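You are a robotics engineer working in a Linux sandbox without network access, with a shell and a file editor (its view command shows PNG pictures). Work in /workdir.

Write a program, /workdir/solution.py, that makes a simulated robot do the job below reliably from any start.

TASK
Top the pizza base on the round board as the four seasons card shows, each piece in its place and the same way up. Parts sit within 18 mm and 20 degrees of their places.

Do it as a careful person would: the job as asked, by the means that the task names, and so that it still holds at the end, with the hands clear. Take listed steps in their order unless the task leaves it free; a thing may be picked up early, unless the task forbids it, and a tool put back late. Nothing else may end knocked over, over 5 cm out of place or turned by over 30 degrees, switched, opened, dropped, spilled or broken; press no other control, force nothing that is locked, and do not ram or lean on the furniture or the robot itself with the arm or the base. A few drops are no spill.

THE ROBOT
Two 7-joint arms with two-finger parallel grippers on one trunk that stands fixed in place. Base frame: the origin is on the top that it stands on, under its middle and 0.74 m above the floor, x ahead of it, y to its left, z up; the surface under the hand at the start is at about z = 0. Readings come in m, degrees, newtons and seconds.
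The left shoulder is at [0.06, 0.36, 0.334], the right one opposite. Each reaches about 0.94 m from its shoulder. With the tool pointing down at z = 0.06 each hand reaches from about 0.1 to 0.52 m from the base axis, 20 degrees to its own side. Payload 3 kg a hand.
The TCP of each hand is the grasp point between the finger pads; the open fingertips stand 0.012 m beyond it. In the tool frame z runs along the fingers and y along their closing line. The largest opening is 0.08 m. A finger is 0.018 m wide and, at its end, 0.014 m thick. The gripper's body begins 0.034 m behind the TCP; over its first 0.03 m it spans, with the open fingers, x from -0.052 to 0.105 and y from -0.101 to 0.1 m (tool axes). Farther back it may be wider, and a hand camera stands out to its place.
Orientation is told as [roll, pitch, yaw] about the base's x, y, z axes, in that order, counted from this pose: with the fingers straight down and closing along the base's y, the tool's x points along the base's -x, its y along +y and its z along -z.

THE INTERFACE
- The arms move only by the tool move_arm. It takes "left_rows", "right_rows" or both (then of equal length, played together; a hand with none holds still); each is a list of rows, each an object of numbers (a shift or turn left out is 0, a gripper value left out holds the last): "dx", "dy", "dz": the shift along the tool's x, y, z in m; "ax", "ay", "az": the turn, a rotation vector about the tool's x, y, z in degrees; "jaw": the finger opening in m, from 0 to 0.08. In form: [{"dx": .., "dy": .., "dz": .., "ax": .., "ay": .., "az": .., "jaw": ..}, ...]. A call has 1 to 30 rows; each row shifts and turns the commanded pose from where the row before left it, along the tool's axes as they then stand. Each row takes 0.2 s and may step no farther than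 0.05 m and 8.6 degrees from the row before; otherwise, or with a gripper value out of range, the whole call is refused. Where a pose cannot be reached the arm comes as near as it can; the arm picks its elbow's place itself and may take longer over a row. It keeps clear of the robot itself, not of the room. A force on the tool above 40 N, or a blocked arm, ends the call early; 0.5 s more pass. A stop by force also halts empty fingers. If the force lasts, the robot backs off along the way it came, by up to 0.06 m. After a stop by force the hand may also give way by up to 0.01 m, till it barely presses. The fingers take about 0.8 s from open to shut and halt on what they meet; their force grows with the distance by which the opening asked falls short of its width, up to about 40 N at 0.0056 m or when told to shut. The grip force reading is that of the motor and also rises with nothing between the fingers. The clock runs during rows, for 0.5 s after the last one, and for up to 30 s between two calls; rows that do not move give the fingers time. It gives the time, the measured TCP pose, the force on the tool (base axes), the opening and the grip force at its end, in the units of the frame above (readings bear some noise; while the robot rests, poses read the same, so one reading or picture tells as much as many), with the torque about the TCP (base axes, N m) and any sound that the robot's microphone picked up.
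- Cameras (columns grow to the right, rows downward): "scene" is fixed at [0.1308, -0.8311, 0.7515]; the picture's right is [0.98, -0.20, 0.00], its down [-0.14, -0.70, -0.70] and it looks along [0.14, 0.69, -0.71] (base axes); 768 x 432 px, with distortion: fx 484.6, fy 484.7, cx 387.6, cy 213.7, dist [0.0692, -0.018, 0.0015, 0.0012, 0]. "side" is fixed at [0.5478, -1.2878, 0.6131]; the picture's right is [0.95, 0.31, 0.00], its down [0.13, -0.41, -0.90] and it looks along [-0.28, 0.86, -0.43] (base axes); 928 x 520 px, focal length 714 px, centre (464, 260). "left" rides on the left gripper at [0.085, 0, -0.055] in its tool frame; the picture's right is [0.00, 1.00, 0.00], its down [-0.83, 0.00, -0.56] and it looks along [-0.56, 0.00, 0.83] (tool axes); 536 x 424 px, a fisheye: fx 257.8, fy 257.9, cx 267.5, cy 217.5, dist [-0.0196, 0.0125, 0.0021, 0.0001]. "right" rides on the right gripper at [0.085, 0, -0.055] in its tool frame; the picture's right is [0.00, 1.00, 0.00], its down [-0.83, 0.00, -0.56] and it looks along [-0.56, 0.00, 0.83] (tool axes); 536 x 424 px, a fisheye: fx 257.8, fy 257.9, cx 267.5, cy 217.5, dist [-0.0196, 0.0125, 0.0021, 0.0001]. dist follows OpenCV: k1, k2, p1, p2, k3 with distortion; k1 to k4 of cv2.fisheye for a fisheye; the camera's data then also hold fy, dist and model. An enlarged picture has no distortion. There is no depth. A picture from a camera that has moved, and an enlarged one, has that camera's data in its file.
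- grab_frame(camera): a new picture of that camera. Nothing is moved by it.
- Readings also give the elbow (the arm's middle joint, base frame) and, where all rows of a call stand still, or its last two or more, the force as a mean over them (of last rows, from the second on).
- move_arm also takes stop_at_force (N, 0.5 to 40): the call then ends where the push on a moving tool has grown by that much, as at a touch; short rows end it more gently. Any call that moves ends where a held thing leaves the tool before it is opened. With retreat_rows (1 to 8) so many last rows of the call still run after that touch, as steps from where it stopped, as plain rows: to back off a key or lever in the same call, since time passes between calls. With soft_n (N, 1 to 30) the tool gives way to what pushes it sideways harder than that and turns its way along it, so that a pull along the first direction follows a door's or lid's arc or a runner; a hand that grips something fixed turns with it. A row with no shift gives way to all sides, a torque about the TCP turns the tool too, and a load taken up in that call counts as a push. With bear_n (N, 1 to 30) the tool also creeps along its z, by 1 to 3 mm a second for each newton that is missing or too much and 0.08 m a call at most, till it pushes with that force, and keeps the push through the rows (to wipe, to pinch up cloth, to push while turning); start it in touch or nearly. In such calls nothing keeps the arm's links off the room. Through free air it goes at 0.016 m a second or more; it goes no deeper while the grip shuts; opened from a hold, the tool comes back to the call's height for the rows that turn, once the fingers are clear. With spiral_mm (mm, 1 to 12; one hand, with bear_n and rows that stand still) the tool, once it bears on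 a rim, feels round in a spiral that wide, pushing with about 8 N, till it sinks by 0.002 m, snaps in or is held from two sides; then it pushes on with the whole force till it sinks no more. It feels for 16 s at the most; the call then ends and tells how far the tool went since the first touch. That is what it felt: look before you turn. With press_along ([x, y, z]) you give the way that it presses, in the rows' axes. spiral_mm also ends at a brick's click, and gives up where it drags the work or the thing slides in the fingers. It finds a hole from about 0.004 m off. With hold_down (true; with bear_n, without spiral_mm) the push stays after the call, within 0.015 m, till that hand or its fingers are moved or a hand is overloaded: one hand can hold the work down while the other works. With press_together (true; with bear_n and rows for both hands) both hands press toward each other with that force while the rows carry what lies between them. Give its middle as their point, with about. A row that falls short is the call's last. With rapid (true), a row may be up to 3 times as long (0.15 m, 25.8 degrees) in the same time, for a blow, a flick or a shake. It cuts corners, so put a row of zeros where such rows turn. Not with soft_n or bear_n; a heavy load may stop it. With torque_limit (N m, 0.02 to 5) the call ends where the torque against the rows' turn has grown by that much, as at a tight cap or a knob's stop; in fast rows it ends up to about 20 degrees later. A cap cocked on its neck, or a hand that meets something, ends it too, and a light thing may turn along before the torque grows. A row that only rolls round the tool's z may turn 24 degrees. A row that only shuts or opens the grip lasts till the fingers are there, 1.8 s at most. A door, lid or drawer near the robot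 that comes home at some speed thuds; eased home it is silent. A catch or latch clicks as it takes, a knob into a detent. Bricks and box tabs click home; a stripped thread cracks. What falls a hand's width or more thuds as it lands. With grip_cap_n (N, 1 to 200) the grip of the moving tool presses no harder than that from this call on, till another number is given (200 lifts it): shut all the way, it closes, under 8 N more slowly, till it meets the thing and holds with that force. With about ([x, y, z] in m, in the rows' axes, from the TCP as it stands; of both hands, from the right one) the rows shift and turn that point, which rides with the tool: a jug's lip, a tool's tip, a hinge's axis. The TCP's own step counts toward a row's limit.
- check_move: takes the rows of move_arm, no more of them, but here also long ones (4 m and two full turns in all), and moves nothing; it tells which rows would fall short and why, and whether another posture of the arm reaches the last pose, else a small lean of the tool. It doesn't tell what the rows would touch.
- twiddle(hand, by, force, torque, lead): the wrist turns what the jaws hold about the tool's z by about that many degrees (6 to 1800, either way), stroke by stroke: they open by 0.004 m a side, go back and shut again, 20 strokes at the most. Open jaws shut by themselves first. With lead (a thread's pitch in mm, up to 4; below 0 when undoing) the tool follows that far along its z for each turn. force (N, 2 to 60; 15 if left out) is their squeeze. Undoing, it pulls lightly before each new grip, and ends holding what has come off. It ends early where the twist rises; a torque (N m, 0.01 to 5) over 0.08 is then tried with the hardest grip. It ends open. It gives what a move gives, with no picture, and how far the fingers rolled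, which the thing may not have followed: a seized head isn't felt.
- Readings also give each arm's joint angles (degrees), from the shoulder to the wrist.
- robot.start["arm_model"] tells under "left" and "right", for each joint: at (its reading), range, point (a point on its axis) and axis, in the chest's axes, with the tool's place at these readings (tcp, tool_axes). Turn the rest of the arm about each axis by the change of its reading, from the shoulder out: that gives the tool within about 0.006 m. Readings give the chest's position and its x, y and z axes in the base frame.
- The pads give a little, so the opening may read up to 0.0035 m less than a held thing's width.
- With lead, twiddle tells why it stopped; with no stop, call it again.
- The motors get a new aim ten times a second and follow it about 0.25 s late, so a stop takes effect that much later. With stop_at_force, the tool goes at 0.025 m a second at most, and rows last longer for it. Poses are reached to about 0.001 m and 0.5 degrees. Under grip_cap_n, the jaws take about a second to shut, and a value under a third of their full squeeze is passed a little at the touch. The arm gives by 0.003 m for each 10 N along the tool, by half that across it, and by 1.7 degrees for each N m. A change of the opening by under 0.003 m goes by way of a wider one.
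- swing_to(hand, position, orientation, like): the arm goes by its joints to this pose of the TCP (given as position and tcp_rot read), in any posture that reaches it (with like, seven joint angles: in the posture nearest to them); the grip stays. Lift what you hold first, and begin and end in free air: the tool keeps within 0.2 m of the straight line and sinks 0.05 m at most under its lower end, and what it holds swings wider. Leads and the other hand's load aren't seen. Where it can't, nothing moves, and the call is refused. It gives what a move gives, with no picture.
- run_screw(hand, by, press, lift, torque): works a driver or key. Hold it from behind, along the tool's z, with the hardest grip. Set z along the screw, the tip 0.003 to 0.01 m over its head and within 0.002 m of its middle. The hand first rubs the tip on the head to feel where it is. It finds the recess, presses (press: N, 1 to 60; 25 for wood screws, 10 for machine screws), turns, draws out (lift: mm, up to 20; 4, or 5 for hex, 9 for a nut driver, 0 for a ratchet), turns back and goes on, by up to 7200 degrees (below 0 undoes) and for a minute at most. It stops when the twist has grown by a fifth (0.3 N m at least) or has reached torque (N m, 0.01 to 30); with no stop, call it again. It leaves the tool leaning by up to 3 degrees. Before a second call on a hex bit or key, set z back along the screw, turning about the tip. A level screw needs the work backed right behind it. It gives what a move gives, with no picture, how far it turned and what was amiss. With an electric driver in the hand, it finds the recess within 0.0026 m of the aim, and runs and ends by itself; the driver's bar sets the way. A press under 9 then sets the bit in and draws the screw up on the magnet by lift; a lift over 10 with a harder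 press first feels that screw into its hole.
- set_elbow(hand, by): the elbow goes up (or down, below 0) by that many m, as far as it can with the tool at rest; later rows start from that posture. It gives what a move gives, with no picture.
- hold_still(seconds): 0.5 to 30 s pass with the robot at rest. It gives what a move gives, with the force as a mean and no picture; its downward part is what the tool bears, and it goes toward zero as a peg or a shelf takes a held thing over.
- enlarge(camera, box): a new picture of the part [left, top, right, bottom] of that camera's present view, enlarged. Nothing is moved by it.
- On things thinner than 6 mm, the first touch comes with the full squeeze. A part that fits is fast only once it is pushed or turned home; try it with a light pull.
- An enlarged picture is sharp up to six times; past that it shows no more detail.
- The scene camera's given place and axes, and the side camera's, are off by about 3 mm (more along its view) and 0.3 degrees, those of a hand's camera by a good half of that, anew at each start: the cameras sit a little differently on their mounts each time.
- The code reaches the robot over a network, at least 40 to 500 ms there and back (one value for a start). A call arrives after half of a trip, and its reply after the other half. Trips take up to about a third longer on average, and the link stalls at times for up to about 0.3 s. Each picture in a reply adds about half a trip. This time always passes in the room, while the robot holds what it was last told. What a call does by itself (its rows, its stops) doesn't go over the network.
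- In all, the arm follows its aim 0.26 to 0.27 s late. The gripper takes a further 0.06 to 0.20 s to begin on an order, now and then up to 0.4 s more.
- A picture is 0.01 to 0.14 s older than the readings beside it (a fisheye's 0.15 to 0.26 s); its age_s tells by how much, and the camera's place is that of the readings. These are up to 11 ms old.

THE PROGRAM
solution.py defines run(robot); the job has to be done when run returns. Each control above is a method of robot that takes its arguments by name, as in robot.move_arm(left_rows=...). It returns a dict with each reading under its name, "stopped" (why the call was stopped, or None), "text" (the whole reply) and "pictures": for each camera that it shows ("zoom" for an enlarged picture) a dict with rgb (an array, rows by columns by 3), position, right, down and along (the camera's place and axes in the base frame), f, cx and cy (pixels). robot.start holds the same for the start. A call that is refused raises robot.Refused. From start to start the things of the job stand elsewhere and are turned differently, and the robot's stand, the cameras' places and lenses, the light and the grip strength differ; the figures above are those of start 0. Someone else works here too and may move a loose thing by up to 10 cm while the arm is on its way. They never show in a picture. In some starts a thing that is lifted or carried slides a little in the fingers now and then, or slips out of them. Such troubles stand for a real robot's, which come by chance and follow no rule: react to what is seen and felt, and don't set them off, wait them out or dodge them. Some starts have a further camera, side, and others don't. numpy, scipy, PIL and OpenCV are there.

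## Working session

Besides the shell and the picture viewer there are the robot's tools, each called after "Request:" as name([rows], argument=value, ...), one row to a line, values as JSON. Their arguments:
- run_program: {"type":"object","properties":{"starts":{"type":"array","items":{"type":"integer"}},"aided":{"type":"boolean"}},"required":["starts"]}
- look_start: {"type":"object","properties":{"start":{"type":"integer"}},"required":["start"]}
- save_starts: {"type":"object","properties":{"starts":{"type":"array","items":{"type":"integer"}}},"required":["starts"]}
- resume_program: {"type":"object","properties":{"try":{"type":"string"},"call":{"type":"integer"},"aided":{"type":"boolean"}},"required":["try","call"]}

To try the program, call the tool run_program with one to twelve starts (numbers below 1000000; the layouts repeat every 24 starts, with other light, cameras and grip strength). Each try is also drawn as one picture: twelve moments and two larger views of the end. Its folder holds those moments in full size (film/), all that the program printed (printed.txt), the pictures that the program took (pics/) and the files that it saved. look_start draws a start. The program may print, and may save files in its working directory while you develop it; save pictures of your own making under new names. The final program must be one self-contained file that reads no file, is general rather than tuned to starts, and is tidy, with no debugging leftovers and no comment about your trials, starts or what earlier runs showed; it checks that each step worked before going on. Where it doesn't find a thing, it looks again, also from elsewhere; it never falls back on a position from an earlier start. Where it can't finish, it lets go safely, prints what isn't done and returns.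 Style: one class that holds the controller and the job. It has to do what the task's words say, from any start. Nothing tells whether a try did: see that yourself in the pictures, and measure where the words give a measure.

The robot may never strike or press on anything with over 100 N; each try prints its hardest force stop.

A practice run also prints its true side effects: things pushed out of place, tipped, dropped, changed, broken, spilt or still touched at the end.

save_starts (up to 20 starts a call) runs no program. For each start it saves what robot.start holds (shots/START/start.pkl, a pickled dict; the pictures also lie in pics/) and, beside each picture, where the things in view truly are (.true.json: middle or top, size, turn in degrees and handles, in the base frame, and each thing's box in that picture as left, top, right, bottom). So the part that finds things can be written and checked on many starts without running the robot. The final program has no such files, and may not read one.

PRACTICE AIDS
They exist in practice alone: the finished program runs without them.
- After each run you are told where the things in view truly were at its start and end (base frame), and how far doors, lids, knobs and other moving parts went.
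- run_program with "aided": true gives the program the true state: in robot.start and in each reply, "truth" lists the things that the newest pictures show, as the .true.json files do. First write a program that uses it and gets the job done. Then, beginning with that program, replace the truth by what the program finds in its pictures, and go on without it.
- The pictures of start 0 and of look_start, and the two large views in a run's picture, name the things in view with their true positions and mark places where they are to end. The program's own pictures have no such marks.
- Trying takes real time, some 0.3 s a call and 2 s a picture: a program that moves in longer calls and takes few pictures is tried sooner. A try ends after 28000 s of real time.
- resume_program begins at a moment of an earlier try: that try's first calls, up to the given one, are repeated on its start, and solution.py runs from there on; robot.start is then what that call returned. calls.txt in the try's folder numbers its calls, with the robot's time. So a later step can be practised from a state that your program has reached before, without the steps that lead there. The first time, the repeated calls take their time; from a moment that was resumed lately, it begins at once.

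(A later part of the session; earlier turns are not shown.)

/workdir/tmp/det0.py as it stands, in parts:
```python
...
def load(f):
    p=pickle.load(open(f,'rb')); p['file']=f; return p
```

```bash
cd /workdir; sed -n 1,135p runs/030_start1012/log.txt | cut -c1-230; cat tmp/grips.py; cat tmp/build.sh; ls tmp
```

```text
1 move_arm move<go<travel<park t=1.6 right rows=4 pos=[0.3293, -0.5708, 0.2709] rot=[0.2, -0.2, 0.1] F=[-0.4, 0.1, -0.1] gap=0.0602 g=0.0 q=[-28, -33, -11, 160, -7, 53, -32] {}
2 move_arm move<go<travel<view t=4.6 left rows=11 pos=[0.3448, -0.1804, 0.2022] rot=[0.0, 0.0, 0.0] F=[0.2, 0.0, -0.3] gap=0.0601 g=0.1 q=[50, 20, 13, 113, -6, 48, 66] {}
3 grab_frame snap<snap<view<find_pizza {'camera': 'left'}
   picture 1
4 move_arm move<go<travel<read_card t=7.6 left rows=8 pos=[0.4325, -0.0941, 0.3207] rot=[0.3, -36.0, -0.3] F=[-0.2, -0.1, -0.6] gap=0.0800 g=0.1 q=[52, 1, 4, 126, -47, 42, 88] {}
5 grab_frame snap<snap<read_card<top_pizza {'camera': 'left'}
   picture 2
6 move_arm move<go<travel<read_card t=10.2 left rows=6 pos=[0.4332, -0.2236, 0.3089] rot=[-0.1, -36.0, 0.0] F=[0.3, -0.7, 0.2] gap=0.0800 g=0.2 q=[56, 20, 8, 101, -46, 51, 91] {}
7 grab_frame snap<snap<read_card<top_pizza {'camera': 'left'}
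   picture 3
8 move_arm move<go<travel<view t=13.3 left rows=8 pos=[0.3464, -0.1845, 0.2005] rot=[-0.1, -0.2, -0.2] F=[0.2, 0.2, -0.4] gap=0.0601 g=0.1 q=[45, 21, 19, 112, -9, 48, 68] {}
9 grab_frame snap<snap<view<look {'camera': 'left'}
   picture 4
   sees toma(367,-429) toma(299,-429) mush(314,46) mozz(231,-431) mozz(247,44)
10 move_arm move<go<travel<view t=18.2 left rows=11 pos=[0.374, 0.0752, 0.1989] rot=[0.0, 0.0, 0.2] F=[0.0, 1.1, 0.2] gap=0.0601 g=0.0 q=[30, -9, 12, 151, 3, 38, 40] {}
11 grab_frame snap<snap<view<survey {'camera': 'left'}
   picture 5
12 move_arm move<go<travel<view t=20.6 left rows=5 pos=[0.2739, 0.0744, 0.1999] rot=[0.0, -0.1, 0.2] F=[-0.3, -0.5, 0.8] gap=0.0601 g=0.1 q=[40, -21, 15, 162, 9, 38, 47] {}
13 grab_frame snap<snap<view<survey {'camera': 'left'}
   picture 6
   sees oliv(380,105,48) oliv(314,102,8) oliv(445,109,86) mush(314,36) mozz(247,34) mush(379,40) mush(445,45) mozz(247,99)
   sees oliv(314,102,12) oliv(380,105,44) oliv(446,108,82) mush(379,41) mush(313,38) mozz(248,35) mozz(249,99)
14 move_arm move<go<travel<park t=25.8 left rows=4 pos=[0.3285, 0.2037, 0.271] rot=[-0.2, 0.0, 0.1] F=[-0.2, 0.3, 0.1] gap=0.0601 g=0.1 q=[29, -40, 1, 165, 1, 55, 29] {}
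15 move_arm move<go<travel<view t=29.5 right rows=14 pos=[0.3462, -0.1882, 0.1998] rot=[-0.2, -0.1, 0.1] F=[-0.8, -1.0, 0.1] gap=0.0602 g=0.0 q=[6, -28, 29, 166, 20, 41, 17] {}
16 grab_frame snap<snap<view<look {'camera': 'right'}
   picture 7
   sees toma(368,-431) toma(299,-432) mush(313,38) mozz(246,36) mozz(230,-434)
17 move_arm move<go<travel<view t=34.5 right rows=11 pos=[0.3766, -0.4458, 0.1982] rot=[-0.2, 0.0, 0.1] F=[0.4, 1.1, 0.1] gap=0.0602 g=0.1 q=[-18, -26, 3, 167, 2, 38, -16] {}
18 grab_frame snap<snap<view<survey {'camera': 'right'}
   picture 8
19 move_arm move<go<travel<view t=36.6 right rows=4 pos=[0.3074, -0.4473, 0.2006] rot=[-0.2, 10.0, 0.1] F=[-0.5, 0.8, -0.2] gap=0.0602 g=0.1 q=[-21, -36, 4, 172, -1, 53, -17] {}
20 grab_frame snap<snap<view<survey {'camera': 'right'}
   picture 9
   sees toma(297,-421) toma(363,-420) toma(430,-420) saus(359,-485) saus(427,-484) saus(294,-486)
   sees toma(298,-421) toma(364,-420) toma(431,-420) saus(294,-485) saus(359,-484) mozz(231,-421) mozz(229,-485)
21 move_arm move<go<travel<park t=41.6 right rows=4 pos=[0.3315, -0.5783, 0.2696] rot=[0.3, 0.2, 0.0] F=[0.3, 0.0, -0.7] gap=0.0602 g=0.2 q=[-30, -32, -10, 159, -6, 53, -34] {}
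22 move_arm move<go<travel<view t=44.7 left rows=11 pos=[0.2673, 0.0231, 0.1104] rot=[0.0, -0.1, -24.0] F=[-0.1, 0.6, 0.2] gap=0.0601 g=0.1 q=[42, 2, 16, 157, -2, 21, 36] {}
23 grab_frame snap<snap<view<look {'camera': 'left'}
   picture 10
   sees oliv(315,102,12) mush(314,38) mozz(249,35) mozz(249,99)
   PLAN mozzarella left [0.249 0.035] cost 2.2 lean 0 hold 0.002 take_yaw 0 lay_yaw 0 lay_z 0.026
24 move_arm move<go<travel<take t=48.0 left rows=6 pos=[0.2477, 0.0331, 0.0514] rot=[0.1, -0.1, -0.1] F=[0.1, 0.5, 0.3] gap=0.0510 g=0.1 q=[48, 13, 9, 158, -13, 9, 70] {'grip_cap_n': 200}
25 grab_frame snap<snap<take<take {'camera': 'left'}
   picture 11
   sees mozz(251,34)
26 move_arm move<take<take<transfer t=51.7 left rows=10 pos=[0.2477, 0.0352, 0.0217] rot=[0.1, -0.1, -0.1] F=[-0.6, -0.2, 0.1] gap=0.0510 g=0.0 q=[53, 19, 3, 157, -17, 4, 72] {'stop_at_force': 3}
27 move_arm move<shut<take<take t=54.5 left rows=1 pos=[0.2478, 0.0352, 0.0218] rot=[0.1, -0.1, -0.1] F=[-0.3, -0.1, -0.4] gap=0.0333 g=8.5 q=[53, 19, 3, 157, -17, 4, 72] {'grip_cap_n': 1}
28 move_arm move<go<travel<view t=58.6 left rows=16 pos=[0.3831, -0.1724, 0.0718] rot=[0.2, -0.1, -0.2] F=[-0.2, 1.0, -0.3] gap=0.0311 g=4.2 q=[49, 35, 10, 110, -10, 36, 66] {}
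29 grab_frame snap<snap<view<look {'camera': 'left'}
   picture 12
   sees 
30 move_arm move<go<travel<lower t=61.0 left rows=4 pos=[0.323, -0.1549, 0.0579] rot=[0.2, -0.1, -0.2] F=[0.0, -0.7, -0.6] gap=0.0311 g=3.6 q=[52, 32, 10, 120, -11, 30, 71] {}
31 move_arm move<lower<lay<transfer t=63.6 left rows=7 pos=[0.3237, -0.1546, 0.0376] rot=[0.2, -0.1, -0.2] F=[0.0, 1.2, 0.3] gap=0.0311 g=3.4 q=[53, 34, 10, 119, -12, 28, 71] {'stop_at_force': 2.5} STOP stopped in row 7 (left hand
32 move_arm move<let_go<lay<transfer t=65.1 left rows=1 pos=[0.3236, -0.1546, 0.0377] rot=[0.2, -0.1, -0.2] F=[0.0, 1.0, -0.3] gap=0.0411 g=0.2 q=[53, 34, 10, 119, -12, 28, 71] {}
33 move_arm move<let_go<lay<transfer t=66.6 left rows=3 pos=[0.3249, -0.1538, 0.059] rot=[0.2, -0.1, -0.2] F=[-0.2, -0.4, 0.6] gap=0.0411 g=0.0 q=[52, 31, 10, 120, -11, 30, 70] {}
34 move_arm move<go<travel<view t=68.4 left rows=5 pos=[0.3631, -0.1681, 0.1104] rot=[-0.3, 0.1, -2.1] F=[-0.7, -0.3, 0.9] gap=0.0602 g=0.1 q=[48, 29, 12, 114, -9, 37, 64] {}
35 grab_frame snap<snap<view<look {'camera': 'left'}
   picture 13
   sees mozz(324,-157)
36 move_arm move<go<travel<park t=73.1 left rows=12 pos=[0.3279, 0.2048, 0.2671] rot=[-0.4, 0.2, 0.1] F=[-0.7, -0.2, 0.0] gap=0.0602 g=0.1 q=[30, -40, -1, 165, 0, 54, 30] {}
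37 move_arm move<go<travel<view t=75.6 right rows=8 pos=[0.2839, -0.4378, 0.1123] rot=[0.0, 20.0, -15.8] F=[-0.1, 0.8, -0.7] gap=0.0602 g=0.0 q=[-23, -14, 5, 172, 0, 42, -3] {}
38 grab_frame snap<snap<view<look {'camera': 'right'}
   picture 14
   sees toma(366,-420) toma(299,-420) saus(297,-485) mozz(232,-421) mozz(230,-486)
   PLAN mozzarella right [ 0.232 -0.421] cost 5.15 lean 30 hold 0.002 take_yaw -16 lay_yaw -40 lay_z 0.0225
39 move_arm move<go<travel<take t=78.7 right rows=5 pos=[0.2338, -0.4238, 0.0549] rot=[0.0, 30.0, -16.0] F=[-0.4, -0.5, 0.8] gap=0.0510 g=0.1 q=[-24, 0, 4, 173, -3, 37, -1] {'grip_cap_n': 200}
40 grab_frame snap<snap<take<take {'camera': 'right'}
   picture 15
   sees mozz(235,-421)
41 move_arm move<take<take<transfer t=82.2 right rows=10 pos=[0.2343, -0.4233, 0.0258] rot=[0.0, 30.0, -16.0] F=[0.5, -0.1, 0.3] gap=0.0510 g=0.1 q=[-24, 9, 4, 171, -5, 30, 1] {'stop_at_force': 3}
42 move_arm move<shut<take<take t=84.9 right rows=1 pos=[0.2342, -0.4233, 0.0257] rot=[0.0, 30.0, -16.0] F=[-0.8, 1.2, -0.1] gap=0.0352 g=0.2 q=[-24, 9, 4, 171, -5, 30, 1] {'grip_cap_n': 1}
43 move_arm move<shut<take<take t=86.2 right rows=1 pos=[0.2343, -0.4234, 0.0257] rot=[0.0, 30.0, -16.0] F=[0.1, -0.1, 0.2] gap=0.0512 g=0.1 q=[-24, 9, 4, 171, -5, 30, 1] {}
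44 move_arm move<shut<take<take t=88.2 right rows=1 pos=[0.2343, -0.4234, 0.0256] rot=[0.0, 30.0, -16.0] F=[-0.3, -0.2, -0.1] gap=0.0355 g=0.7 q=[-24, 9, 4, 171, -5, 30, 1] {'grip_cap_n': 1}
45 move_arm move<shut<take<take t=89.7 right rows=1 pos=[0.2343, -0.4234, 0.0256] rot=[0.0, 30.0, -16.0] F=[-0.3, 0.5, 0.2] gap=0.0514 g=0.1 q=[-24, 9, 4, 171, -5, 30, 1] {}
46 move_arm move<shut<take<take t=92.5 right rows=1 pos=[0.2343, -0.4234, 0.0255] rot=[0.0, 30.0, -16.0] F=[0.5, 0.3, 1.9] gap=0.0359 g=0.9 q=[-24, 9, 4, 171, -5, 30, 1] {'grip_cap_n': 1}
47 move_arm move<shut<take<take t=93.8 right rows=1 pos=[0.2343, -0.4234, 0.0254] rot=[0.0, 30.0, -16.0] F=[0.9, -0.3, -0.9] gap=0.0507 g=0.0 q=[-24, 9, 4, 171, -5, 30, 1] {}
48 move_arm move<shut<take<take t=96.5 right rows=1 pos=[0.2343, -0.4234, 0.0254] rot=[0.0, 30.0, -16.0] F=[-0.8, 0.5, 1.2] gap=0.0347 g=1.1 q=[-24, 9, 4, 171, -5, 30, 1] {'grip_cap_n': 1}
49 move_arm move<go<travel<view t=100.6 right rows=16 pos=[0.3947, -0.2438, 0.0717] rot=[0.3, 29.9, -39.9] F=[0.5, -0.8, 0.2] gap=0.0347 g=0.8 q=[-7, 12, 18, 150, 30, 42, 25] {}
50 grab_frame snap<snap<view<look {'camera': 'right'}
   picture 16
   sees mozz(322,-155)
51 move_arm move<go<travel<lower t=103.2 right rows=4 pos=[0.3247, -0.221, 0.0575] rot=[-0.2, 30.0, -40.1] F=[-0.1, 0.0, 0.2] gap=0.0347 g=1.2 q=[-4, 8, 23, 160, 40, 36, 21] {}
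52 move_arm move<lower<lay<transfer t=105.5 right rows=7 pos=[0.3254, -0.2207, 0.0377] rot=[-0.2, 30.0, -40.1] F=[0.2, -0.6, 0.3] gap=0.0347 g=1.3 q=[-4, 13, 23, 159, 41, 32, 20] {'stop_at_force': 2.5}
53 move_arm move<let_go<lay<transfer t=106.7 right rows=1 pos=[0.3254, -0.2207, 0.0377] rot=[-0.2, 30.0, -40.1] F=[-0.1, 0.0, 0.5] gap=0.0407 g=0.0 q=[-4, 13, 23, 159, 41, 32, 20] {}
54 move_arm move<let_go<lay<transfer t=108.2 right rows=3 pos=[0.3251, -0.2197, 0.0589] rot=[-0.2, 29.9, -40.1] F=[-0.6, 1.3, -0.2] gap=0.0407 g=0.1 q=[-4, 8, 23, 160, 40, 36, 22] {}
55 move_arm move<go<travel<view t=110.5 right rows=7 pos=[0.3625, -0.2211, 0.1104] rot=[0.1, 0.0, -31.1] F=[0.3, 1.1, 0.0] gap=0.0600 g=0.1 q=[-2, -7, 30, 168, 12, 18, 48] {}
56 grab_frame snap<snap<view<look {'camera': 'right'}
   picture 17
   sees mozz(324,-220) mozz(323,-155)
57 move_arm move<go<travel<park t=115.2 right rows=12 pos=[0.3318, -0.5766, 0.2687] rot=[0.3, 0.0, 0.2] F=[0.1, 0.3, 0.9] gap=0.0600 g=0.1 q=[-27, -32, -12, 159, -8, 53, -32] {}
58 move_arm move<go<travel<view t=117.7 left rows=8 pos=[0.2744, 0.0998, 0.1109] rot=[-0.2, 0.2, 0.1] F=[0.7, -0.3, 0.3] gap=0.0602 g=0.0 q=[38, -6, 13, 167, 5, 18, 47] {}
59 grab_frame snap<snap<view<look {'camera': 'left'}
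   picture 18
   sees oliv(315,102,8) mush(314,37) mozz(249,99)
   PLAN mozzarella left [0.249 0.099] cost 2.2 lean 0 hold 0.002 take_yaw 0 lay_yaw 0 lay_z 0.026
60 move_arm move<go<travel<take t=121.0 left rows=5 pos=[0.2492, 0.0987, 0.0486] rot=[-0.2, 0.2, 0.1] F=[0.3, 0.3, 0.0] gap=0.0511 g=0.1 q=[42, 9, 8, 168, -14, 4, 64] {'grip_cap_n': 200}
61 grab_frame snap<snap<take<take {'camera': 'left'}
   picture 19
   sees mozz(248,98)
62 move_arm move<take<take<transfer t=124.9 left rows=10 pos=[0.2482, 0.099, 0.0204] rot=[-0.1, 0.2, 0.1] F=[0.4, 0.0, 1.4] gap=0.0511 g=0.0 q=[51, 16, -1, 166, -16, -2, 66] {'stop_at_force': 3} STOP stopped in row 10 (left hand):
63 move_arm move<take<take<transfer t=126.0 left rows=1 pos=[0.2483, 0.0991, 0.0215] rot=[-0.2, 0.2, 0.1] F=[-0.5, -0.4, 0.2] gap=0.0511 g=0.0 q=[51, 16, -1, 166, -16, -2, 66] {}
64 move_arm move<shut<take<take t=128.1 left rows=1 pos=[0.2482, 0.0992, 0.0213] rot=[-0.2, 0.2, 0.1] F=[0.0, -0.2, 0.2] gap=0.0354 g=0.8 q=[51, 16, -1, 166, -16, -2, 66] {'grip_cap_n': 1}
65 move_arm move<shut<take<take t=129.5 left rows=1 pos=[0.2482, 0.0992, 0.0213] rot=[-0.2, 0.2, 0.1] F=[0.3, -0.1, 0.4] gap=0.0514 g=0.1 q=[51, 16, -1, 166, -16, -2, 66] {}
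66 move_arm move<shut<take<take t=132.0 left rows=1 pos=[0.2482, 0.0993, 0.0215] rot=[-0.2, 0.2, 0.1] F=[0.0, 0.3, 0.6] gap=0.0358 g=0.3 q=[51, 16, -1, 166, -16, -2, 66] {'grip_cap_n': 1}
67 move_arm move<shut<take<take t=133.3 left rows=1 pos=[0.2482, 0.0993, 0.0215] rot=[-0.2, 0.2, 0.1] F=[-0.1, 0.6, -0.1] gap=0.0507 g=0.1 q=[51, 16, -1, 166, -16, -2, 66] {}
68 move_arm move<shut<take<take t=135.9 left rows=1 pos=[0.2482, 0.0992, 0.0214] rot=[-0.2, 0.2, 0.1] F=[-0.3, -0.6, 0.0] gap=0.0335 g=4.6 q=[51, 16, -1, 166, -16, -2, 66] {'grip_cap_n': 1}
69 move_arm move<go<travel<view t=141.2 left rows=19 pos=[0.4082, -0.1719, 0.0746] rot=[-0.1, -0.1, 0.3] F=[0.7, 1.3, -0.3] gap=0.0296 g=3.9 q=[45, 37, 12, 107, -12, 37, 65] {}
70 grab_frame snap<snap<view<look {'camera': 'left'}
   picture 20
   sees mozz(323,-222) mozz(323,-156)
71 move_arm move<go<travel<lower t=143.5 left rows=3 pos=[0.3875, -0.1546, 0.0595] rot=[-0.2, -0.1, 0.3] F=[-0.4, 0.1, 0.4] gap=0.0298 g=3.2 q=[46, 35, 12, 113, -13, 33, 66] {}
72 move_arm move<lower<lay<transfer t=145.8 left rows=7 pos=[0.3866, -0.1549, 0.0378] rot=[-0.1, -0.1, 0.3] F=[0.0, -0.4, 0.2] gap=0.0298 g=3.3 q=[46, 38, 11, 112, -13, 31, 67] {'stop_at_force': 2.5}
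73 move_arm move<let_go<lay<transfer t=147.1 left rows=1 pos=[0.3867, -0.1547, 0.0379] rot=[-0.1, -0.1, 0.3] F=[0.3, -0.3, 0.1] gap=0.0409 g=0.0 q=[46, 38, 11, 112, -13, 31, 67] {}
74 move_arm move<let_go<lay<transfer t=148.5 left rows=3 pos=[0.387, -0.1541, 0.0597] rot=[-0.1, -0.1, 0.3] F=[0.3, 0.8, -0.4] gap=0.0409 g=0.1 q=[46, 35, 12, 113, -13, 33, 66] {}
75 move_arm move<go<travel<view t=150.4 left rows=5 pos=[0.4004, -0.167, 0.1106] rot=[-0.1, -0.1, 0.3] F=[-0.4, -0.7, -0.1] gap=0.0597 g=0.0 q=[45, 32, 13, 110, -11, 40, 64] {}
76 grab_frame snap<snap<view<look {'camera': 'left'}
   picture 21
   sees mozz(387,-155) mozz(323,-221) mozz(323,-156)
77 move_arm move<go<travel<park t=155.3 left rows=12 pos=[0.3281, 0.2022, 0.2698] rot=[-0.2, -0.1, 0.3] F=[-0.8, -0.1, -0.2] gap=0.0597 g=0.0 q=[28, -40, 3, 165, 2, 55, 29] {}
78 move_arm move<go<travel<view t=158.0 right rows=8 pos=[0.2852, -0.486, 0.1088] rot=[0.3, 20.0, 0.0] F=[-0.5, 0.0, 0.4] gap=0.0600 g=0.1 q=[-24, -11, -2, 169, -14, 40, -14] {}
79 grab_frame snap<snap<view<look {'camera': 'right'}
   picture 22
   sees toma(299,-420) saus(295,-485) mozz(229,-485)
   PLAN mozzarella right [ 0.229 -0.485] cost 4.48 lean 30 hold 0.002 take_yaw -4 lay_yaw -40 lay_z 0.0225
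80 move_arm move<go<travel<take t=161.1 right rows=5 pos=[0.2283, -0.4842, 0.0544] rot=[0.1, 30.1, -3.9] F=[0.7, -0.4, 0.6] gap=0.0510 g=0.0 q=[-27, 2, -3, 170, -22, 37, -6] {'grip_cap_n': 200}
81 grab_frame snap<snap<take<take {'camera': 'right'}
   picture 23
   sees mozz(232,-485)
82 move_arm move<take<take<transfer t=164.7 right rows=10 pos=[0.2313, -0.486, 0.0233] rot=[0.1, 30.2, -3.8] F=[0.0, 0.2, -0.1] gap=0.0510 g=0.0 q=[-27, 11, -4, 167, -25, 31, -3] {'stop_at_force': 3}
83 move_arm move<take<take<transfer t=165.7 right rows=1 pos=[0.2308, -0.4852, 0.0255] rot=[0.1, 30.1, -3.9] F=[0.7, 0.3, 0.2] gap=0.0510 g=0.0 q=[-27, 10, -4, 168, -25, 31, -3] {}
84 move_arm move<shut<take<take t=167.8 right rows=1 pos=[0.2307, -0.4853, 0.0254] rot=[0.1, 30.1, -3.9] F=[0.6, -0.1, 1.0] gap=0.0354 g=1.6 q=[-27, 10, -4, 168, -25, 32, -3] {'grip_cap_n': 1}
85 move_arm move<go<travel<view t=172.5 right rows=19 pos=[0.4196, -0.2425, 0.0718] rot=[-0.3, 30.0, -40.2] F=[0.2, 0.0, -0.1] gap=0.0353 g=0.9 q=[-6, 14, 16, 146, 27, 44, 27] {}
86 grab_frame snap<snap<view<look {'camera': 'right'}
   picture 24
   sees mozz(387,-153) mozz(321,-155) mozz(322,-221)
import sys,glob,re
for kind in sys.argv[2:]:
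    out=[]
    for f in sorted(glob.glob(sys.argv[1]+'/log.txt')):
        L=open(f).read().split('\n')
        for i,l in enumerate(L):
            if 'PLAN '+kind in l:
                seq=[]
                for m in L[i+1:i+30]:
                    if 'let_go' in m or 'PLAN' in m or 'turn_over' in m: break
                    if 'move<shut' in m or (seq and 'move_arm' in m):
                        g=re.search(r'gap=(\S+) g=(\S+)',m); seq.append('%.1f/%.1f'%(float(g[1])*1000,float(g[2])))
                if seq: out.append('>'.join([s for k,s in enumerate(seq) if k==0 or k==len(seq)-1]))
    print(kind,' '.join(out))
cd /workdir && cat src/[a-h]_*.py tmp/dev_log.py tmp/dev_truth.py $@ > solution.py && python3 -m py_compile solution.py
a.png
b.png
base.py
build.sh
c1.pkl
c1.py
c10.py
c11.py
c2.pkl
c2.py
c3.py
c4.py
c5.pkl
c5.py
c6.pkl
c6.py
c7.py
c8.py
c9.py
cam.py
cands.pkl
cands2.pkl
cands3.pkl
data.py
det0.py
dev_log.py
dev_truth.py
e.out
e1.py
e2.py
e3.py
ev.pkl
grips.py
log.sh
m_left0.png
m_left1.png
m_right0.png
m_right1.png
m_scene0.png
m_scene1.png
mont.py
old
plans.py
prep.py
probe_flip.py
probe_jaw.py
probe_mozz.py
probe_saus.py
probe_scatter.py
runs.sh
score.py
set
show.py
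t1.py
t10.py
t11.py
t12.py
t13.py
t14.py
t15.py
t16.py
t2.py
t3.py
t4.py
t5.py
t6.py
t7.py
t8.py
t9.py
zerr.py
```

```bash
cd /workdir; for r in 028 029 030; do python3 tmp/grips.py "runs/$r*" mozzarella; done; cat tmp/probe_mozz.py; cat tmp/probe_jaw.py; ls runs | tr '\n' ' '
```

```text
mozzarella 36.8/0.7>33.6/2.3 32.2/6.6>30.9/3.0 33.9/2.1>33.9/1.8 35.6/0.8>32.4/2.7 36.6/1.0>34.6/1.8 35.0/0.8>33.9/1.1 35.3/0.8>34.1/2.0 36.1/0.5>33.9/1.4 34.4/0.5>34.5/0.8 34.0/1.1>33.3/2.3 36.6/0.5>32.8/2.7 35.8/0.9>32.7/2.5 35.4/5.6>34.0/2.1 35.3/1.2>32.2/3.4 36.4/0.9>32.9/2.7 33.8/3.9>32.6/1.8
mozzarella 35.5/1.1>59.9/0.1 35.2/7.3>60.3/0.0 37.0/1.3>60.3/0.1 35.4/0.8>34.0/0.0 35.4/1.0>59.5/0.0 32.9/6.0>32.1/3.1 34.9/1.1>34.9/0.9 37.6/0.9>35.7/0.8 35.6/1.0>36.0/1.4 35.5/0.8>60.0/0.0 31.7/10.8>31.3/3.6 35.3/1.2>35.1/0.9 32.6/4.3>31.3/3.2 35.4/1.0>31.2/4.3 35.7/0.2>33.3/2.7 34.3/1.0>33.7/0.2 35.4/1.2>32.5/3.6 36.0/0.2>31.9/3.0 33.4/7.7>32.3/2.5 35.1/0.8>60.7/0.1 33.6/8.2>32.9/2.5 33.2/1.9>33.9/2.0 35.5/1.3>34.6/5.1 33.6/1.4>32.9/2.0 35.7/1.3>31.8/2.4 35.3/1.6>35.3/0.8 35.4/1.4>33.5/2.2 35.4/1.2>35.2/1.2 35.2/1.5>35.1/1.1 34.9/1.3>34.9/1.3 36.0/0.9>31.1/3.1 35.7/1.0>34.8/1.1 31.4/12.7>29.8/4.0 34.2/0.0>32.4/3.5 34.7/0.6>34.6/1.4 36.7/0.5>35.8/0.9 33.8/3.3>32.0/1.9 32.2/15.1>30.8/4.1 35.5/1.2>31.6/1.0 36.2/0.7>31.1/3.3 34.7/1.4>34.7/0.7 35.3/1.2>35.8/1.1 35.4/0.9>35.0/0.8 35.5/0.8>35.4/0.9 35.4/0.3>34.7/1.0 35.1/1.2>59.8/0.0 35.1/1.1>34.0/1.6 35.2/1.0>33.0/2.1 35.3/1.3>33.7/2.0 33.9/1.2>33.9/0.9 32.3/4.7>32.1/4.0 32.5/2.8>32.5/2.7 35.7/0.5>35.4/1.1 34.9/1.0>60.0/0.1 34.2/4.2>33.5/2.0
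mozzarella 33.3/8.5>31.1/3.4 35.2/0.2>34.7/1.3 35.4/0.8>29.8/3.3 35.4/1.6>35.3/1.6 36.2/0.3>32.3/3.0 35.4/0.9>32.8/2.2 35.8/0.9>32.4/2.8 32.9/1.8>33.1/1.5 35.3/6.7>60.2/0.2 35.3/1.0>35.7/0.6 35.9/0.3>32.2/3.4 36.2/0.5>34.0/2.5 32.0/9.4>31.7/3.6 32.6/9.7>33.9/1.9 36.3/0.8>34.0/1.8 30.9/1.8>32.9/2.2 34.3/1.7>34.5/1.8 35.2/0.4>60.0/0.0 35.3/1.2>33.0/1.7 32.1/3.1>31.9/2.1 35.7/1.3>34.8/0.9 36.1/0.6>32.8/3.3 34.6/1.2>34.5/1.5 35.2/0.6>32.5/2.5 33.8/1.3>33.4/1.2 35.8/0.5>34.5/0.7 34.4/1.2>34.4/1.2 34.0/1.1>33.9/1.0 35.8/1.1>30.4/3.2 35.2/1.2>35.0/1.2 35.3/1.4>31.9/2.4 33.1/6.3>32.2/3.2 35.6/1.1>34.1/2.0 36.4/0.1>33.6/1.7 36.5/1.0>32.7/2.8 36.1/0.7>32.2/2.5 35.6/1.1>34.3/1.3 34.8/1.0>34.7/1.2 33.7/1.7>33.6/1.6 31.6/5.7>31.2/2.9 35.5/0.7>60.1/0.2 33.4/0.7>33.4/1.9 33.6/3.1>33.7/2.8

class Probe(Dev):
    USE_TRUTH = True
    def run(self):
        self.find_pizza(); self.look(self.pizza.xy, 0.2)
        for hand in self.SIDES: self.trays[hand] = Record(xy=self.pizza.xy + (0, 0.26 * self.SIDES[hand]), angle=0)
        pieces = sorted((p for p in self.pieces if p.kind == 'mozzarella'), key=lambda p: -p.xy[1])
        for piece, mode in zip(pieces, '1230'):
            hand = 'left' if piece.xy[1] > self.pizza.xy[1] else 'right'
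            self.work_with(hand)
            piece.floor = self.TRAY_Z
            out = [mode + ':']
            def note(tag=''):
                out.append('%s%.1f/%.1f%s' % (tag, self.gap(hand) * 1000, self.state[hand + '_grip_force'], '!' if self.state['stopped'] else ''))
            for i in range(6):
                plan = self.plan_transfer(hand, piece, piece.xy, 0)
                self.grips += [Record(hand=hand, xy=piece.xy, yaw=plan.take_yaw)] * 3
                pose = lambda z: self.grip_pose(plan.origin, z, plan.take_yaw, plan.lean)
                self.move(hand, self.route(hand, self.pose(hand), pose(0.03)), jaw=0.051); self.move(hand, [pose(plan.take_z)], step=0.005, stop_at_force=3)
                self.move(hand, [], jaw=0, grip_cap_n=1); note()
                self.move(hand, [pose(0.05), pose(0.05) + (0.04, 0, 0, 0, 0), pose(0.05)], step=0.025, rest=12); note('^')
                self.move(hand, [pose(plan.take_z + 0.001)], step=0.01); out.append('%.1f;' % (self.gap(hand) * 1000))
                self.move(hand, [], jaw=0.044); self.move(hand, [pose(0.035)])
                T = self.robot.last.get('truth'); T = T['things'] if isinstance(T, dict) else T
                if self.gap(hand) and '^0.' in out[-2]: break
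            print(' '.join(out))
        self.park(self.hand)

def run(robot):
    Probe(Logged(robot)).run()
def run(robot):
    def mv(rows, **k):
        s = robot.move_arm(left_rows=rows, **k); return s
    def show(s, t): return '%.1fs %.1f/%.1f' % (s['t'] - t, s['left_finger_gap'] * 1000, s['left_grip_force'])
    sign = 1
    for cap, jaw in ((1, 0), (2, 0), (4, 0), (7, 0), (20, 0), (1, 0.01), (2, 0.01), (7, 0.01)):
        t = mv([{'jaw': 0.08}], grip_cap_n=200)['t']; t = mv([{'dz': 0.0}])['t']
        out = []
        for i in range(3):
            sign = -sign
            out.append(show(mv([{'dz': 0.002 * sign, 'jaw': jaw}], grip_cap_n=cap), t))
        print(cap, jaw, ' | '.join(out))
    for stepj, dz in ((0.001, 0), (0.001, 0.001), (0.0031, 0), (0.0031, 0.001)):
        t = mv([{'jaw': 0.06}], grip_cap_n=4)['t']; t = mv([{'dz': 0.0}])['t']
        s = mv([{'jaw': 0.06 - stepj * (i + 1), 'dz': dz * (-1) ** i} for i in range(8)])
        print('ramp', stepj, dz, show(s, t), show(mv([{'dz': 0.0}]), t))
    print(s['text'][:900])
002_start1 004_start0 005_start0 006_start19 006_start21 006_start5 006_start7 007_start0 008_start0 009_start0 010_start0 011_start0 012_start0 013_start0 014_start26 014_start27 014_start28 014_start33 014_start38 014_start41 014_start58 014_start71 015_start28 015_start41 016_start0 017_start1 018_start102 018_start107 019_start102 019_start107 019_start112 020_start112 020_start71 021_start112 022_start112 022_start41 022_start71 023_start112 023_start71 024_start112 024_start41 024_start71 025_start102 025_start112 025_start41 025_start71 026_start123 027_start112 027_start71 028_start200 028_start201 028_start202 028_start203 029_start204 029_start205 029_start206 029_start207 029_start208 029_start209 029_start210 029_start211 029_start212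 029_start213 029_start214 029_start215 030_start1012 030_start1022 030_start216 030_start217 030_start218 030_start219 030_start220 030_start221 030_start222 030_start223 
```

Request:
save_starts(starts=[1012])

```text
shots/1012: start.pkl, pics/000_scene.true.json, pics/000_right.true.json, pics/000_left.true.json, pics/000_side.true.json
```

```bash
cd /workdir; python3 - <<'E'
import json
T=json.load(open('shots/1012/pics/000_scene.true.json'))
T=T['things'] if isinstance(T,dict) and 'things' in T else T
for t in T:
    if 'mozz' in str(t.get('name')): print(t)
E
sed -n 135,142p runs/030_start1012/log.txt | cut -c1-200; cat runs/030_start1012/calls.txt | sed -n 20,32p; cat tmp/dev_log.py
```

```text
{'name': 'mozzarella slice', 'centre': [0.23, -0.485, 0.015], 'size': [0.038, 0.036, 0.013], 'yaw': -90.0, 'tilt': 0, 'foot_top_z': [0.008, 0.021], 'box': [449, 163, 468, 177]}
{'name': 'mozzarella slice', 'centre': [0.248, 0.099, 0.015], 'size': [0.038, 0.036, 0.013], 'yaw': -27.0, 'tilt': 0, 'foot_top_z': [0.008, 0.021], 'box': [263, 363, 290, 390]}
{'name': 'mozzarella slice', 'centre': [0.248, 0.035, 0.015], 'size': [0.038, 0.036, 0.013], 'yaw': 33.0, 'tilt': 0, 'foot_top_z': [0.008, 0.021], 'box': [291, 332, 316, 356]}
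{'name': 'mozzarella slice', 'centre': [0.233, -0.421, 0.015], 'size': [0.038, 0.036, 0.013], 'yaw': 90.0, 'tilt': 0, 'foot_top_z': [0.008, 0.021], 'box': [434, 178, 453, 194]}
   sees mozz(387,-153) mozz(321,-155) mozz(322,-221)
87 move_arm move<go<travel<lower t=175.1 right rows=3 pos=[0.3882, -0.2195, 0.0569] rot=[-0.2, 30.0, -40.2] F=[-0.6, -0.5, -0.3] gap=0.0353 g=0.4 q=[-4, 15, 19, 150, 32, 39, 26] {}
88 move_arm move<lower<lay<transfer t=177.7 right rows=7 pos=[0.3897, -0.2187, 0.0365] rot=[-0.3, 30.0, -40.2] F=[1.0, -0.1, 0.2] gap=0.0353 g=1.6 q=[-4, 19, 19, 149, 32, 36, 25] {'stop_at_force': 2.5
89 move_arm move<let_go<lay<transfer t=178.9 right rows=1 pos=[0.3897, -0.2187, 0.0365] rot=[-0.3, 30.0, -40.2] F=[0.8, 0.2, 0.4] gap=0.0411 g=0.1 q=[-4, 19, 19, 149, 32, 36, 25] {}
90 move_arm move<let_go<lay<transfer t=180.4 right rows=3 pos=[0.3899, -0.2192, 0.0593] rot=[0.3, 30.0, -39.9] F=[0.5, -0.2, 0.2] gap=0.0411 g=0.1 q=[-4, 14, 19, 150, 32, 39, 26] {}
91 move_arm move<go<travel<view t=182.7 right rows=7 pos=[0.3968, -0.2219, 0.11] rot=[0.3, 0.1, -33.7] F=[0.3, -0.1, 0.8] gap=0.0601 g=0.0 q=[2, -2, 21, 163, 3, 19, 54] {}
92 grab_frame snap<snap<view<look {'camera': 'right'}
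   picture 25
20 37.0 s grab_frame
21 41.6 s move_arm
22 44.7 s move_arm
23 45.0 s grab_frame
24 48.0 s move_arm
25 48.4 s grab_frame
26 51.7 s move_arm
27 54.5 s move_arm
28 58.6 s move_arm
29 58.9 s grab_frame
30 61.0 s move_arm
31 63.6 s move_arm
32 65.1 s move_arm


import pickle, sys
class Logged:
    """Development only: writes every call to log.txt."""
    def __init__(self, robot):
        self._r = robot; self.start = robot.start; self.Refused = robot.Refused; self.n = 0
        self.f = open('log.txt', 'w')
    def __getattr__(self, name):
        fn = getattr(self._r, name)
        def call(**kw):
            self.n += 1
            fr = sys._getframe(1); chain = []
            while fr and len(chain) < 4:
                chain.append(fr.f_code.co_name); fr = fr.f_back
            try:
                out = fn(**kw)
            except self._r.Refused as e:
                self.f.write('%d %s REFUSED %s\n' % (self.n, name, e)); self.f.flush(); raise
            self.last = out
            line = '%d %s %s' % (self.n, name, '<'.join(chain))
            hands = [h for h in ('left', 'right') if h + '_rows' in kw or kw.get('hand') == h]
            if 't' in out: line += ' t=%.1f' % out['t']
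            for h in hands:
                if h + '_position' in out:
                    line += ' %s rows=%d pos=%s rot=%s F=%s gap=%.4f g=%.1f q=%s' % (h, len(kw.get(h + '_rows', [])), out[h + '_position'], out[h + '_tcp_rot'], out[h + '_contact_force'], out[h + '_finger_gap'], out[h + '_grip_force'], [round(a) for a in out[h + '_joint angles']])
            line += ' ' + str({k: v for k, v in kw.items() if not k.endswith('rows')})
            if out.get('stopped'): line += ' STOP ' + str(out['stopped'])
            if name == 'check_move': line += ' ' + out['text'][:200]
            snd = [l for l in out.get('text', '').split('\n') if 'sound' in l.lower() or 'thud' in l.lower()]
            if snd: line += ' SOUND ' + str(snd)
            self.f.write(line + '\n'); self.f.flush()
            return out
        return call
```

```bash
cd /workdir; for d in runs/00[7-9]* runs/01[0-3]* runs/016* runs/017* runs/02[0-5]*; do echo "== $d"; head -c 900 $d/printed.txt; echo; done 2>/dev/null | cut -c1-420 | head -150
```

```text
== runs/007_start0

== runs/008_start0
mozzarella [-32.  32.] left {'cost': 2.75, 'width': 0.037, 'opening': 0.051, 'take_yaw': 0.0, 'lay_yaw': 0.0, 'hold': 0.005, 'lay_z': 0.038}
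   gap 0.0324 3.6 z 0.0258 None
Traceback (most recent call last):
  File "solution.py", line 567, in run
    Dev(robot).run()
    ~~~~~~~~~~~~~~^^
  File "solution.py", line 530, in run
    self.pieces.remove(piece)
    ~~~~~~~~~~~~~~~~~~^^^^^^^
ValueError: The truth value of an array with more than one element is ambiguous. Use a.any() or a.all()

== runs/009_start0
mozzarella [-32.  32.] left {'cost': 2.75, 'width': 0.037, 'opening': 0.051, 'take_yaw': 0.0, 'lay_yaw': 0.0, 'hold': 0.005, 'lay_z': 0.038}
   gap 0.0325 4.0 z 0.0248 None
   lay 0.0287 [ 0.  -0.2  0.5] None
   open 0.0341 [-0.6, 0.2, 0.7]
mozzarella [32. 32.] left {'cost': 2.8673, 'width': 0.037, 'opening': 0.051, 'take_yaw': 0.0, 'lay_yaw': 0.0, 'hold': 0.005, 'lay_z': 0.038}
   gap 0.0329 10.2 z 0.0245 None
   lay 0.0308 [-0.4  0.1 -0.1] None
   open 0.0359 [-0.2, 0.5, -0.3]
SETBACK the right hand stopped on its way: None
SETBACK the right hand stopped on its way: None
sausage [ 63. -63.] right {'cost': 0.24, 'width': 0.03, 'opening': 0.044, 'take_yaw': 0.0, 'lay_yaw': -36.0, 'hold': 0.002, 'lay_z': 0.0345}
   gap 0.028 7.7 z 0.0227 None
   lay 0.028 [-0.5  1.5  0.1] stopped in row 6 (right hand): the force on the tool changed by as much as was asked; the commanded pose now lies on t
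== runs/010_start0
{'stopped': None, 'text': "right hand would fall short: row 1, 2 (row 1: the arm would meet the robot's body; short by 0.108 m and 0.0 degrees; no clear posture reaches the last pose from here; it does with the tool turned by [0.0, 30.0, 0.0] degrees about the base axes)", 'right hand would fall short': "row 1, 2 (row 1: the arm would meet the robot's body; short by 0.108 m and 0.0 degrees; no clear posture reaches t
(0.294, -0.412) 0 right hand would fall short: row 1, 2 (row 1: the arm would meet the robot's body; short by 0.05 m and 9.0 degrees; another posture of the arm reaches the last pose)
(0.294, -0.412) 10 right hand would fall short: row 1, 2 (row 1: the arm would meet the robot's body; short by 0.019 m and 5.0 degrees; another posture of the arm reaches the l
== runs/011_start0

== runs/012_start0

== runs/013_start0
mozz [-32. -32.] right [ 0.228 -0.413] cost 4.03 lean 36 hold 0.0015 take_yaw 0 lay_yaw 44 lay_z 0.022
   floor 0.0084 gap 0.0347 2.2 [ 0.4  0.1 -0.2] None [-14.8, 11.3, 1.1, 168.6, -13.9, 36.2, 0.3]
   lay 0.0317 [-0.3  0.8 -0.3] True
mozz [ 32. -32.] left [0.268 0.05 ] cost 2.2 lean 0 hold 0.002 take_yaw 0 lay_yaw 0 lay_z 0.026
   floor 0.0084 gap 0.0344 3.1 [-0.5 -0.4  0.4] None [33.0, 20.1, 13.8, 155.2, -41.1, 7.0, 86.8]
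   lay 0.0297 [-0.8 -0.7  1. ] False
mozz [32. 32.] left [0.273 0.114] cost 2.31 lean 0 hold 0.002 take_yaw 0 lay_yaw 0 lay_z 0.026
   floor 0.0081 gap 0.0297 9.3 [-0.2 -0.5 -0.3] None [33.9, 17.3, 3.3, 161.9, -49.1, 1.2, 86.0]
   lay 0.0296 [0.3 1.2 0.1] False
mozz [-32.  32.] right [ 0.226 -0.477] cost 3.82 lean 30 hold 0.0015 take_yaw -4 lay_yaw 44 lay_z 0.022
   floor 0.0084 gap 0.0323 6.6 [-0.1 -0.  -0.2] None [-31.1, 10.2, -0.3, 168.9, -26.3, 30.9, -1.3]
   lay
== runs/016_start0
tomato 18 0.0015 0 0.0015
took tomato 0.0000 8 gap 0.0283 g 8.5 F [-0.6, 0.3, -0.2] None
a True [6.8, 25.7, 9.6, 154.5, 105.4, 103.9, -1.1]
a gap 0.0283 g 8.5 F [0.1, -0.1, 0.0] None
b True [34.8, 11.1, -7.0, 157.5, 117.4, 85.7, -79.3]
b2 True
b shut gap 0.0289 g 6.1 F [0.2, 0.5, 0.1] None
b back gap 0.0286 g 5.1 F [-0.3, -0.2, -0.4] None
mushroom 0 0.0015 0 0.0015
took mushroom 0.0000 8 gap 0.0304 g 5.9 F [-0.7, 0.1, 0.0] None
a True [51.2, 14.2, -15.2, 153.0, 126.2, 85.0, -77.3]
a gap 0.0304 g 5.4 F [-0.5, -0.8, -0.8] None
solution.py:727: UserWarning: Gimbal lock detected. Setting third angle to zero since it is not possible to uniquely determine all angles.
  self.flip(first(kind, a == 'left'), self.place_xy(place), a)
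b True [11.2, 8.5, 0.9, 162.2, 102.2, 87.7, 8.9]
b2 True
b shut gap 0.0309 g 8.2 F [2.3, 0.2, 0.2] None
b back gap 0.0309 g 8.0 F [0.3, 0.7, 0.3] None
sausage 0 0.0015
== runs/017_start1
mozzarella 12 0.0015 0 0.005999999999999998
took mozzarella 0.0320 8 gap 0.0335 g 5.2 F [-0.7, 0.6, 2.3] None
  lift gap 0.0326 g 3.0 F [-0.2, 0.8, -0.7] None
a True [71.6, 21.1, -38.9, 148.6, 115.3, 95.8, -71.2]
a gap 0.0326 g 2.7 F [0.7, 0.2, -0.1] None
solution.py:731: UserWarning: Gimbal lock detected. Setting third angle to zero since it is not possible to uniquely determine all angles.
  self.flip(first(kind, a == 'left'), self.place_xy(place), a)
b True [5.1, 9.0, 5.7, 162.0, 100.4, 87.4, 8.7]
b2 True
b shut gap 0.0348 g 4.1 F [-0.1, -0.8, 0.2] None
b nudge gap 0.0325 g 2.3 F [-0.5, 0.3, -0.3] None
b back gap 0.0325 g 2.2 F [0.0, 0.6, 0.3] None
olive 0 0.0055 30 0.0053499122305102655
took olive 0.0000 8 gap 0.0174 g 7.2 F [0.5, 0.0, 0.8] None
  lift gap 0.0174 g 7.1 F [0.2, -0.5, -0.8] None
a True [83.0, 18.4, -45.4, 154.8, 130.9, 91.9, -72.9]
a gap 0.0174 g 7.1 F [-0.4, -0.7, -0.
== runs/020_start112
l cap 1 jaw 0: 1.5s 34.6/8.2 32.9/1.8 32.9/2.2 32.9/2.2 up 32.9/2.5 dn 32.9/2.1 [3]32.9/1.7 [4]29.6/0.2 [5]28.3/4.7 [6]28.3/5.3 [7]28.3/4.9 [8]28.0/5.7 [10]26.7/7.3 [12]24.7/9.7
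l cap 2 jaw 0: 1.7s 33.5/5.2 32.6/2.6 32.6/2.8 32.6/2.8 up 32.6/2.5 dn 32.6/2.5 [3]32.6/2.5 [4]32.6/2.8 [5]31.9/3.6 [6]31.9/3.4 [7]31.0/4.2 [8]30.7/5.5 [10]29.2/7.6 [12]27.7/11.4
r cap 2 jaw 0.0315: 2.3s 33.4/4.5 32.7/2.3 32.7/3.1 32.7/2.8 up 32.7/2.5 dn 32.7/2.4 [3]32.7/2.7 [4]32.7/2.3 [5]29.0/11.1 [6]28.3/6.0 [7]28.3/6.5 [8]28.3/6.5 [10]27.5/8.4 [12]27.2/9.7
r cap 3 jaw 0: 2.3s 32.0/6.1 31.8/3.5 31.8/4.2 31.8/4.0 up 31.8/3.8 dn 31.8/4.1 [3]31.8/4.0 [4]31.8/3.8 [5]31.8/3.5 [6]31.8/3.7 [7]30.0/5.5 [8]30.0/4.9 [10]27.6/7.6 [12]25.6/9.4

== runs/020_start71
l cap 1 jaw 0: 1.7s 36.3/0.9 30.4/7.3 28.0/7.7 29.0/3.8 up 29.6/3.6 dn 29.5/4.0 [3]29.5/4.6 [4]29.5/4.3 [5]29.5/3.8 [6]29.5/4.4 [7]29.0/5.0 [8]28.5/6.3 [10]27.6/7.8 [12]26.7/8.9
l cap 2 jaw 0: 2.2s 33.8/1.2 33.8/1.9 33.8/1.0 33.8/1.7 up 29.3/0.1! dn 0.7/0.2! [3]0.0/4.0 [4]0.0/4.8 [5]0.0/4.3 [6]0.0/4.6 [7]0.0/4.2 [8]0.0/4.0 [10]0.0/4.1 [12]0.0/4.4
r cap 2 jaw 0.0315: 1.5s 33.8/5.8 32.9/2.5 33.0/2.8 33.0/3.1 up 33.0/3.0 dn 33.0/2.3 [3]33.0/2.7 [4]33.0/3.0 [5]29.0/5.2 [6]28.5/5.5 [7]28.5/5.9 [8]28.5/5.3 [10]27.8/7.2 [12]25.7/8.6
r cap 3 jaw 0: 1.7s 35.2/2.7 35.1/2.2 35.1/1.9 35.1/2.6 up 35.2/1.4 dn 24.5/0.1! [3]0.2/28.7 [4]0.2/28.9 [5]0.2/28.5 [6]0.2/28.8 [7]0.2/28.5 [8]0.2/28.9 [10]0.2/29.1 [12]0.2/28.6

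== runs/021_start112
1 0 1.5s 63.8/0.0 | 2.4s 48.9/0.0 | 3.3s 36.6/0.2
2 0 1.5s 64.0/0.0 | 2.4s 51.9/0.0 | 3.3s 36.6/0.0
4 0 1.5s 65.8/0.1 | 2.4s 51.5/0.0 | 3.3s 38.9/0.1
7 0 1.5s 63.1/0.0 | 2.4s 49.7/0.2 | 3.3s 37.6/0.2
20 0 1.4s 49.7/0.0 | 2.3s 27.2/0.1 | 3.3s 2.9/0.2
1 0.01 1.4s 63.5/0.0 | 2.3s 51.2/0.1 | 3.2s 36.5/0.0
2 0.01 1.4s 65.5/0.1 | 2.5s 50.4/0.1 | 3.5s 35.2/0.2
7 0.01 1.4s 63.8/0.1 | 2.3s 51.6/0.1 | 3.2s 37.0/0.1
ramp 0.001 0 2.4s 52.0/0.1 3.3s 52.0/0.1
ramp 0.001 0.001 2.8s 51.8/0.2 3.7s 51.8/0.1
ramp 0.0031 0 2.9s 33.9/0.0 4.3s 33.9/0.0
ramp 0.0031 0.001 2.3s 34.6/0.1 3.2s 34.6/0.1
t: 66.2
left_position: [0.5872, -0.0314, 0.3199]
left_tcp_rot: [0.0, -0.1, -0.2]
left_contact_force: [0.0, -0.1, 0.3]
left_moment: [0.0, -0.03, -0.04]
left_finger_gap: 0.0346
left_grip_force: 0.1
left_joint angles: [32.4, 19.6, 4.9, 93.9, -1.9, 66.5, 37.6]
left_elbow: [0.2142, 0.258, 0.6015]
right_position: [0.3953,
== runs/022_start112
A 31.7/0.0! 26.8/19.0 31.3/1.0 31.5/0.7 33.7/0.0 32.8/0.2 32.9/0.1 26.3/17.0
B 36.3/0.1! ^32.2/0.0 30.6/1.8 ^32.7/0.1 32.2/0.6 ^32.2/0.3 35.2/0.0 ^32.3/0.8 25.7/12.6 ^32.1/0.1 32.3/1.6 ^32.2/1.2 34.1/0.1 ^33.7/0.0 31.8/1.2 ^31.8/0.3
C 30.2/2.5! 30.3/2.0 30.3/0.6 32.0/0.0! 30.3/0.1! 30.1/1.6 29.7/2.0 29.9/0.0!
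D 32.5/0.6 ^32.5/0.4 31.8/0.9 ^32.1/0.1 33.6/0.1 ^31.8/0.0 32.0/0.4 ^32.0/0.3 32.1/0.4 ^32.1/0.6 35.3/0.1 ^32.2/0.1 34.0/0.1 ^31.9/0.1 31.6/0.1 ^31.6/0.5

== runs/022_start41
A 33.1/2.8 32.4/7.7 32.0/2.3 31.6/1.8! 31.4/1.2 31.1/1.2! 31.5/1.4! 32.0/1.7
B 32.6/3.0 ^32.6/3.2 36.2/0.1 ^32.3/1.8 31.9/1.8! ^31.9/1.9 32.2/2.6 ^32.2/1.4 31.8/0.0! ^32.1/0.6 37.2/0.1! ^34.7/0.0 32.3/0.1 ^34.1/0.0 33.9/0.0 ^32.0/0.1
C 31.1/5.6 31.7/4.4 30.6/5.4 30.5/4.7 30.5/2.5 24.7/12.9! 31.2/4.0! 29.6/0.0
D 32.4/1.1 ^32.3/0.8 34.0/0.0 ^36.1/0.2 31.4/2.2 ^32.1/0.7! 32.1/7.4 ^32.0/0.1 32.2/0.6 ^32.2/1.0 33.2/0.0 ^33.1/0.1 30.4/2.2 ^32.3/0.1 31.7/0.5 ^31.7/0.2

== runs/022_start71
A 43.5/0.1! 31.9/3.5 32.3/7.8 32.0/1.7 33.3/0.0 30.7/4.6 32.8/0.1 30.9/5.6
B 32.3/0.6 ^32.3/0.7 32.0/1.2 ^32.0/0.2! 33.0/9.6 ^31.8/0.0 33.6/0.0 ^33.6/0.0 33.4/0.0 ^31.4/0.0 32.7/0.1 ^32.7/0.0 32.6/0.1 ^32.6/0.0 31.5/0.3 ^31.5/0.3
C 30.7/3.4 29.9/2.8 33.3/0.1! 30.0/0.0 30.3/0.2 30.6/0.2 30.5/0.1 30.7/0.0
D 32.9/2.4 ^32.9/3.0 32.5/3.1! ^32.4/3.1 33.4/5.7 ^32.8/2.9 32.6/2.9 ^32.6/2.6 31.8/0.1! ^32.3/0.5 32.1/1.5 ^31.5/1.0! 35.3/0.0! ^32.6/0.1 32.5/1.1 ^32.3/0.5

== runs/023_start112
A 35.2/0.7 >31.1/4.0 35.1/0.8 >30.5/2.3 35.3/0.9 >29.7/11.3 32.0/3.4 >31.3/2.7 30.6/11.6 >28.9/4.2 32.4/1.0 >32.2/0.8 31.9/2.0 >31.9/1.1 32.3/1.2 >32.3/0.5
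B 32.9/5.5 >32.3/3.5 33.2/5.7 >32.4/3.4 32.0/4.6 >31.8/3.7 34.6/1.8 >30.9/4.9 34.4/1.8 >30.6/5.3 33.4/3.3 >33.2/2.2 32.9/5.3 >32.2/2.9 34.1/2.2 >29.1/12.0
C 33.9/0.1! >33.7/1.4 33.7/1.0 >33.7/0.7 34.0/2.0! >36.1/0.0! 33.7/1.2! >33.7/1.7 33.7/1.0 >33.8/1.3! 33.0/0.2! >33.4/0.8 33.6/0.0! >33.5/0.3 29.1/19.0 >33.5/0.5
D 34.2/2.0 >34.2/2.0 33.6/1.7! >33.6/2.5 34.0/2.2 >34.0/1.7 33.8/2.2! >33.8/2.2 34.1/1.9 >34.1/1.8 33.2/3.2 >36.8/0.0! 35.9/0.0! >33.6/1.5 34.8/5.9! >33.8/2.1
```

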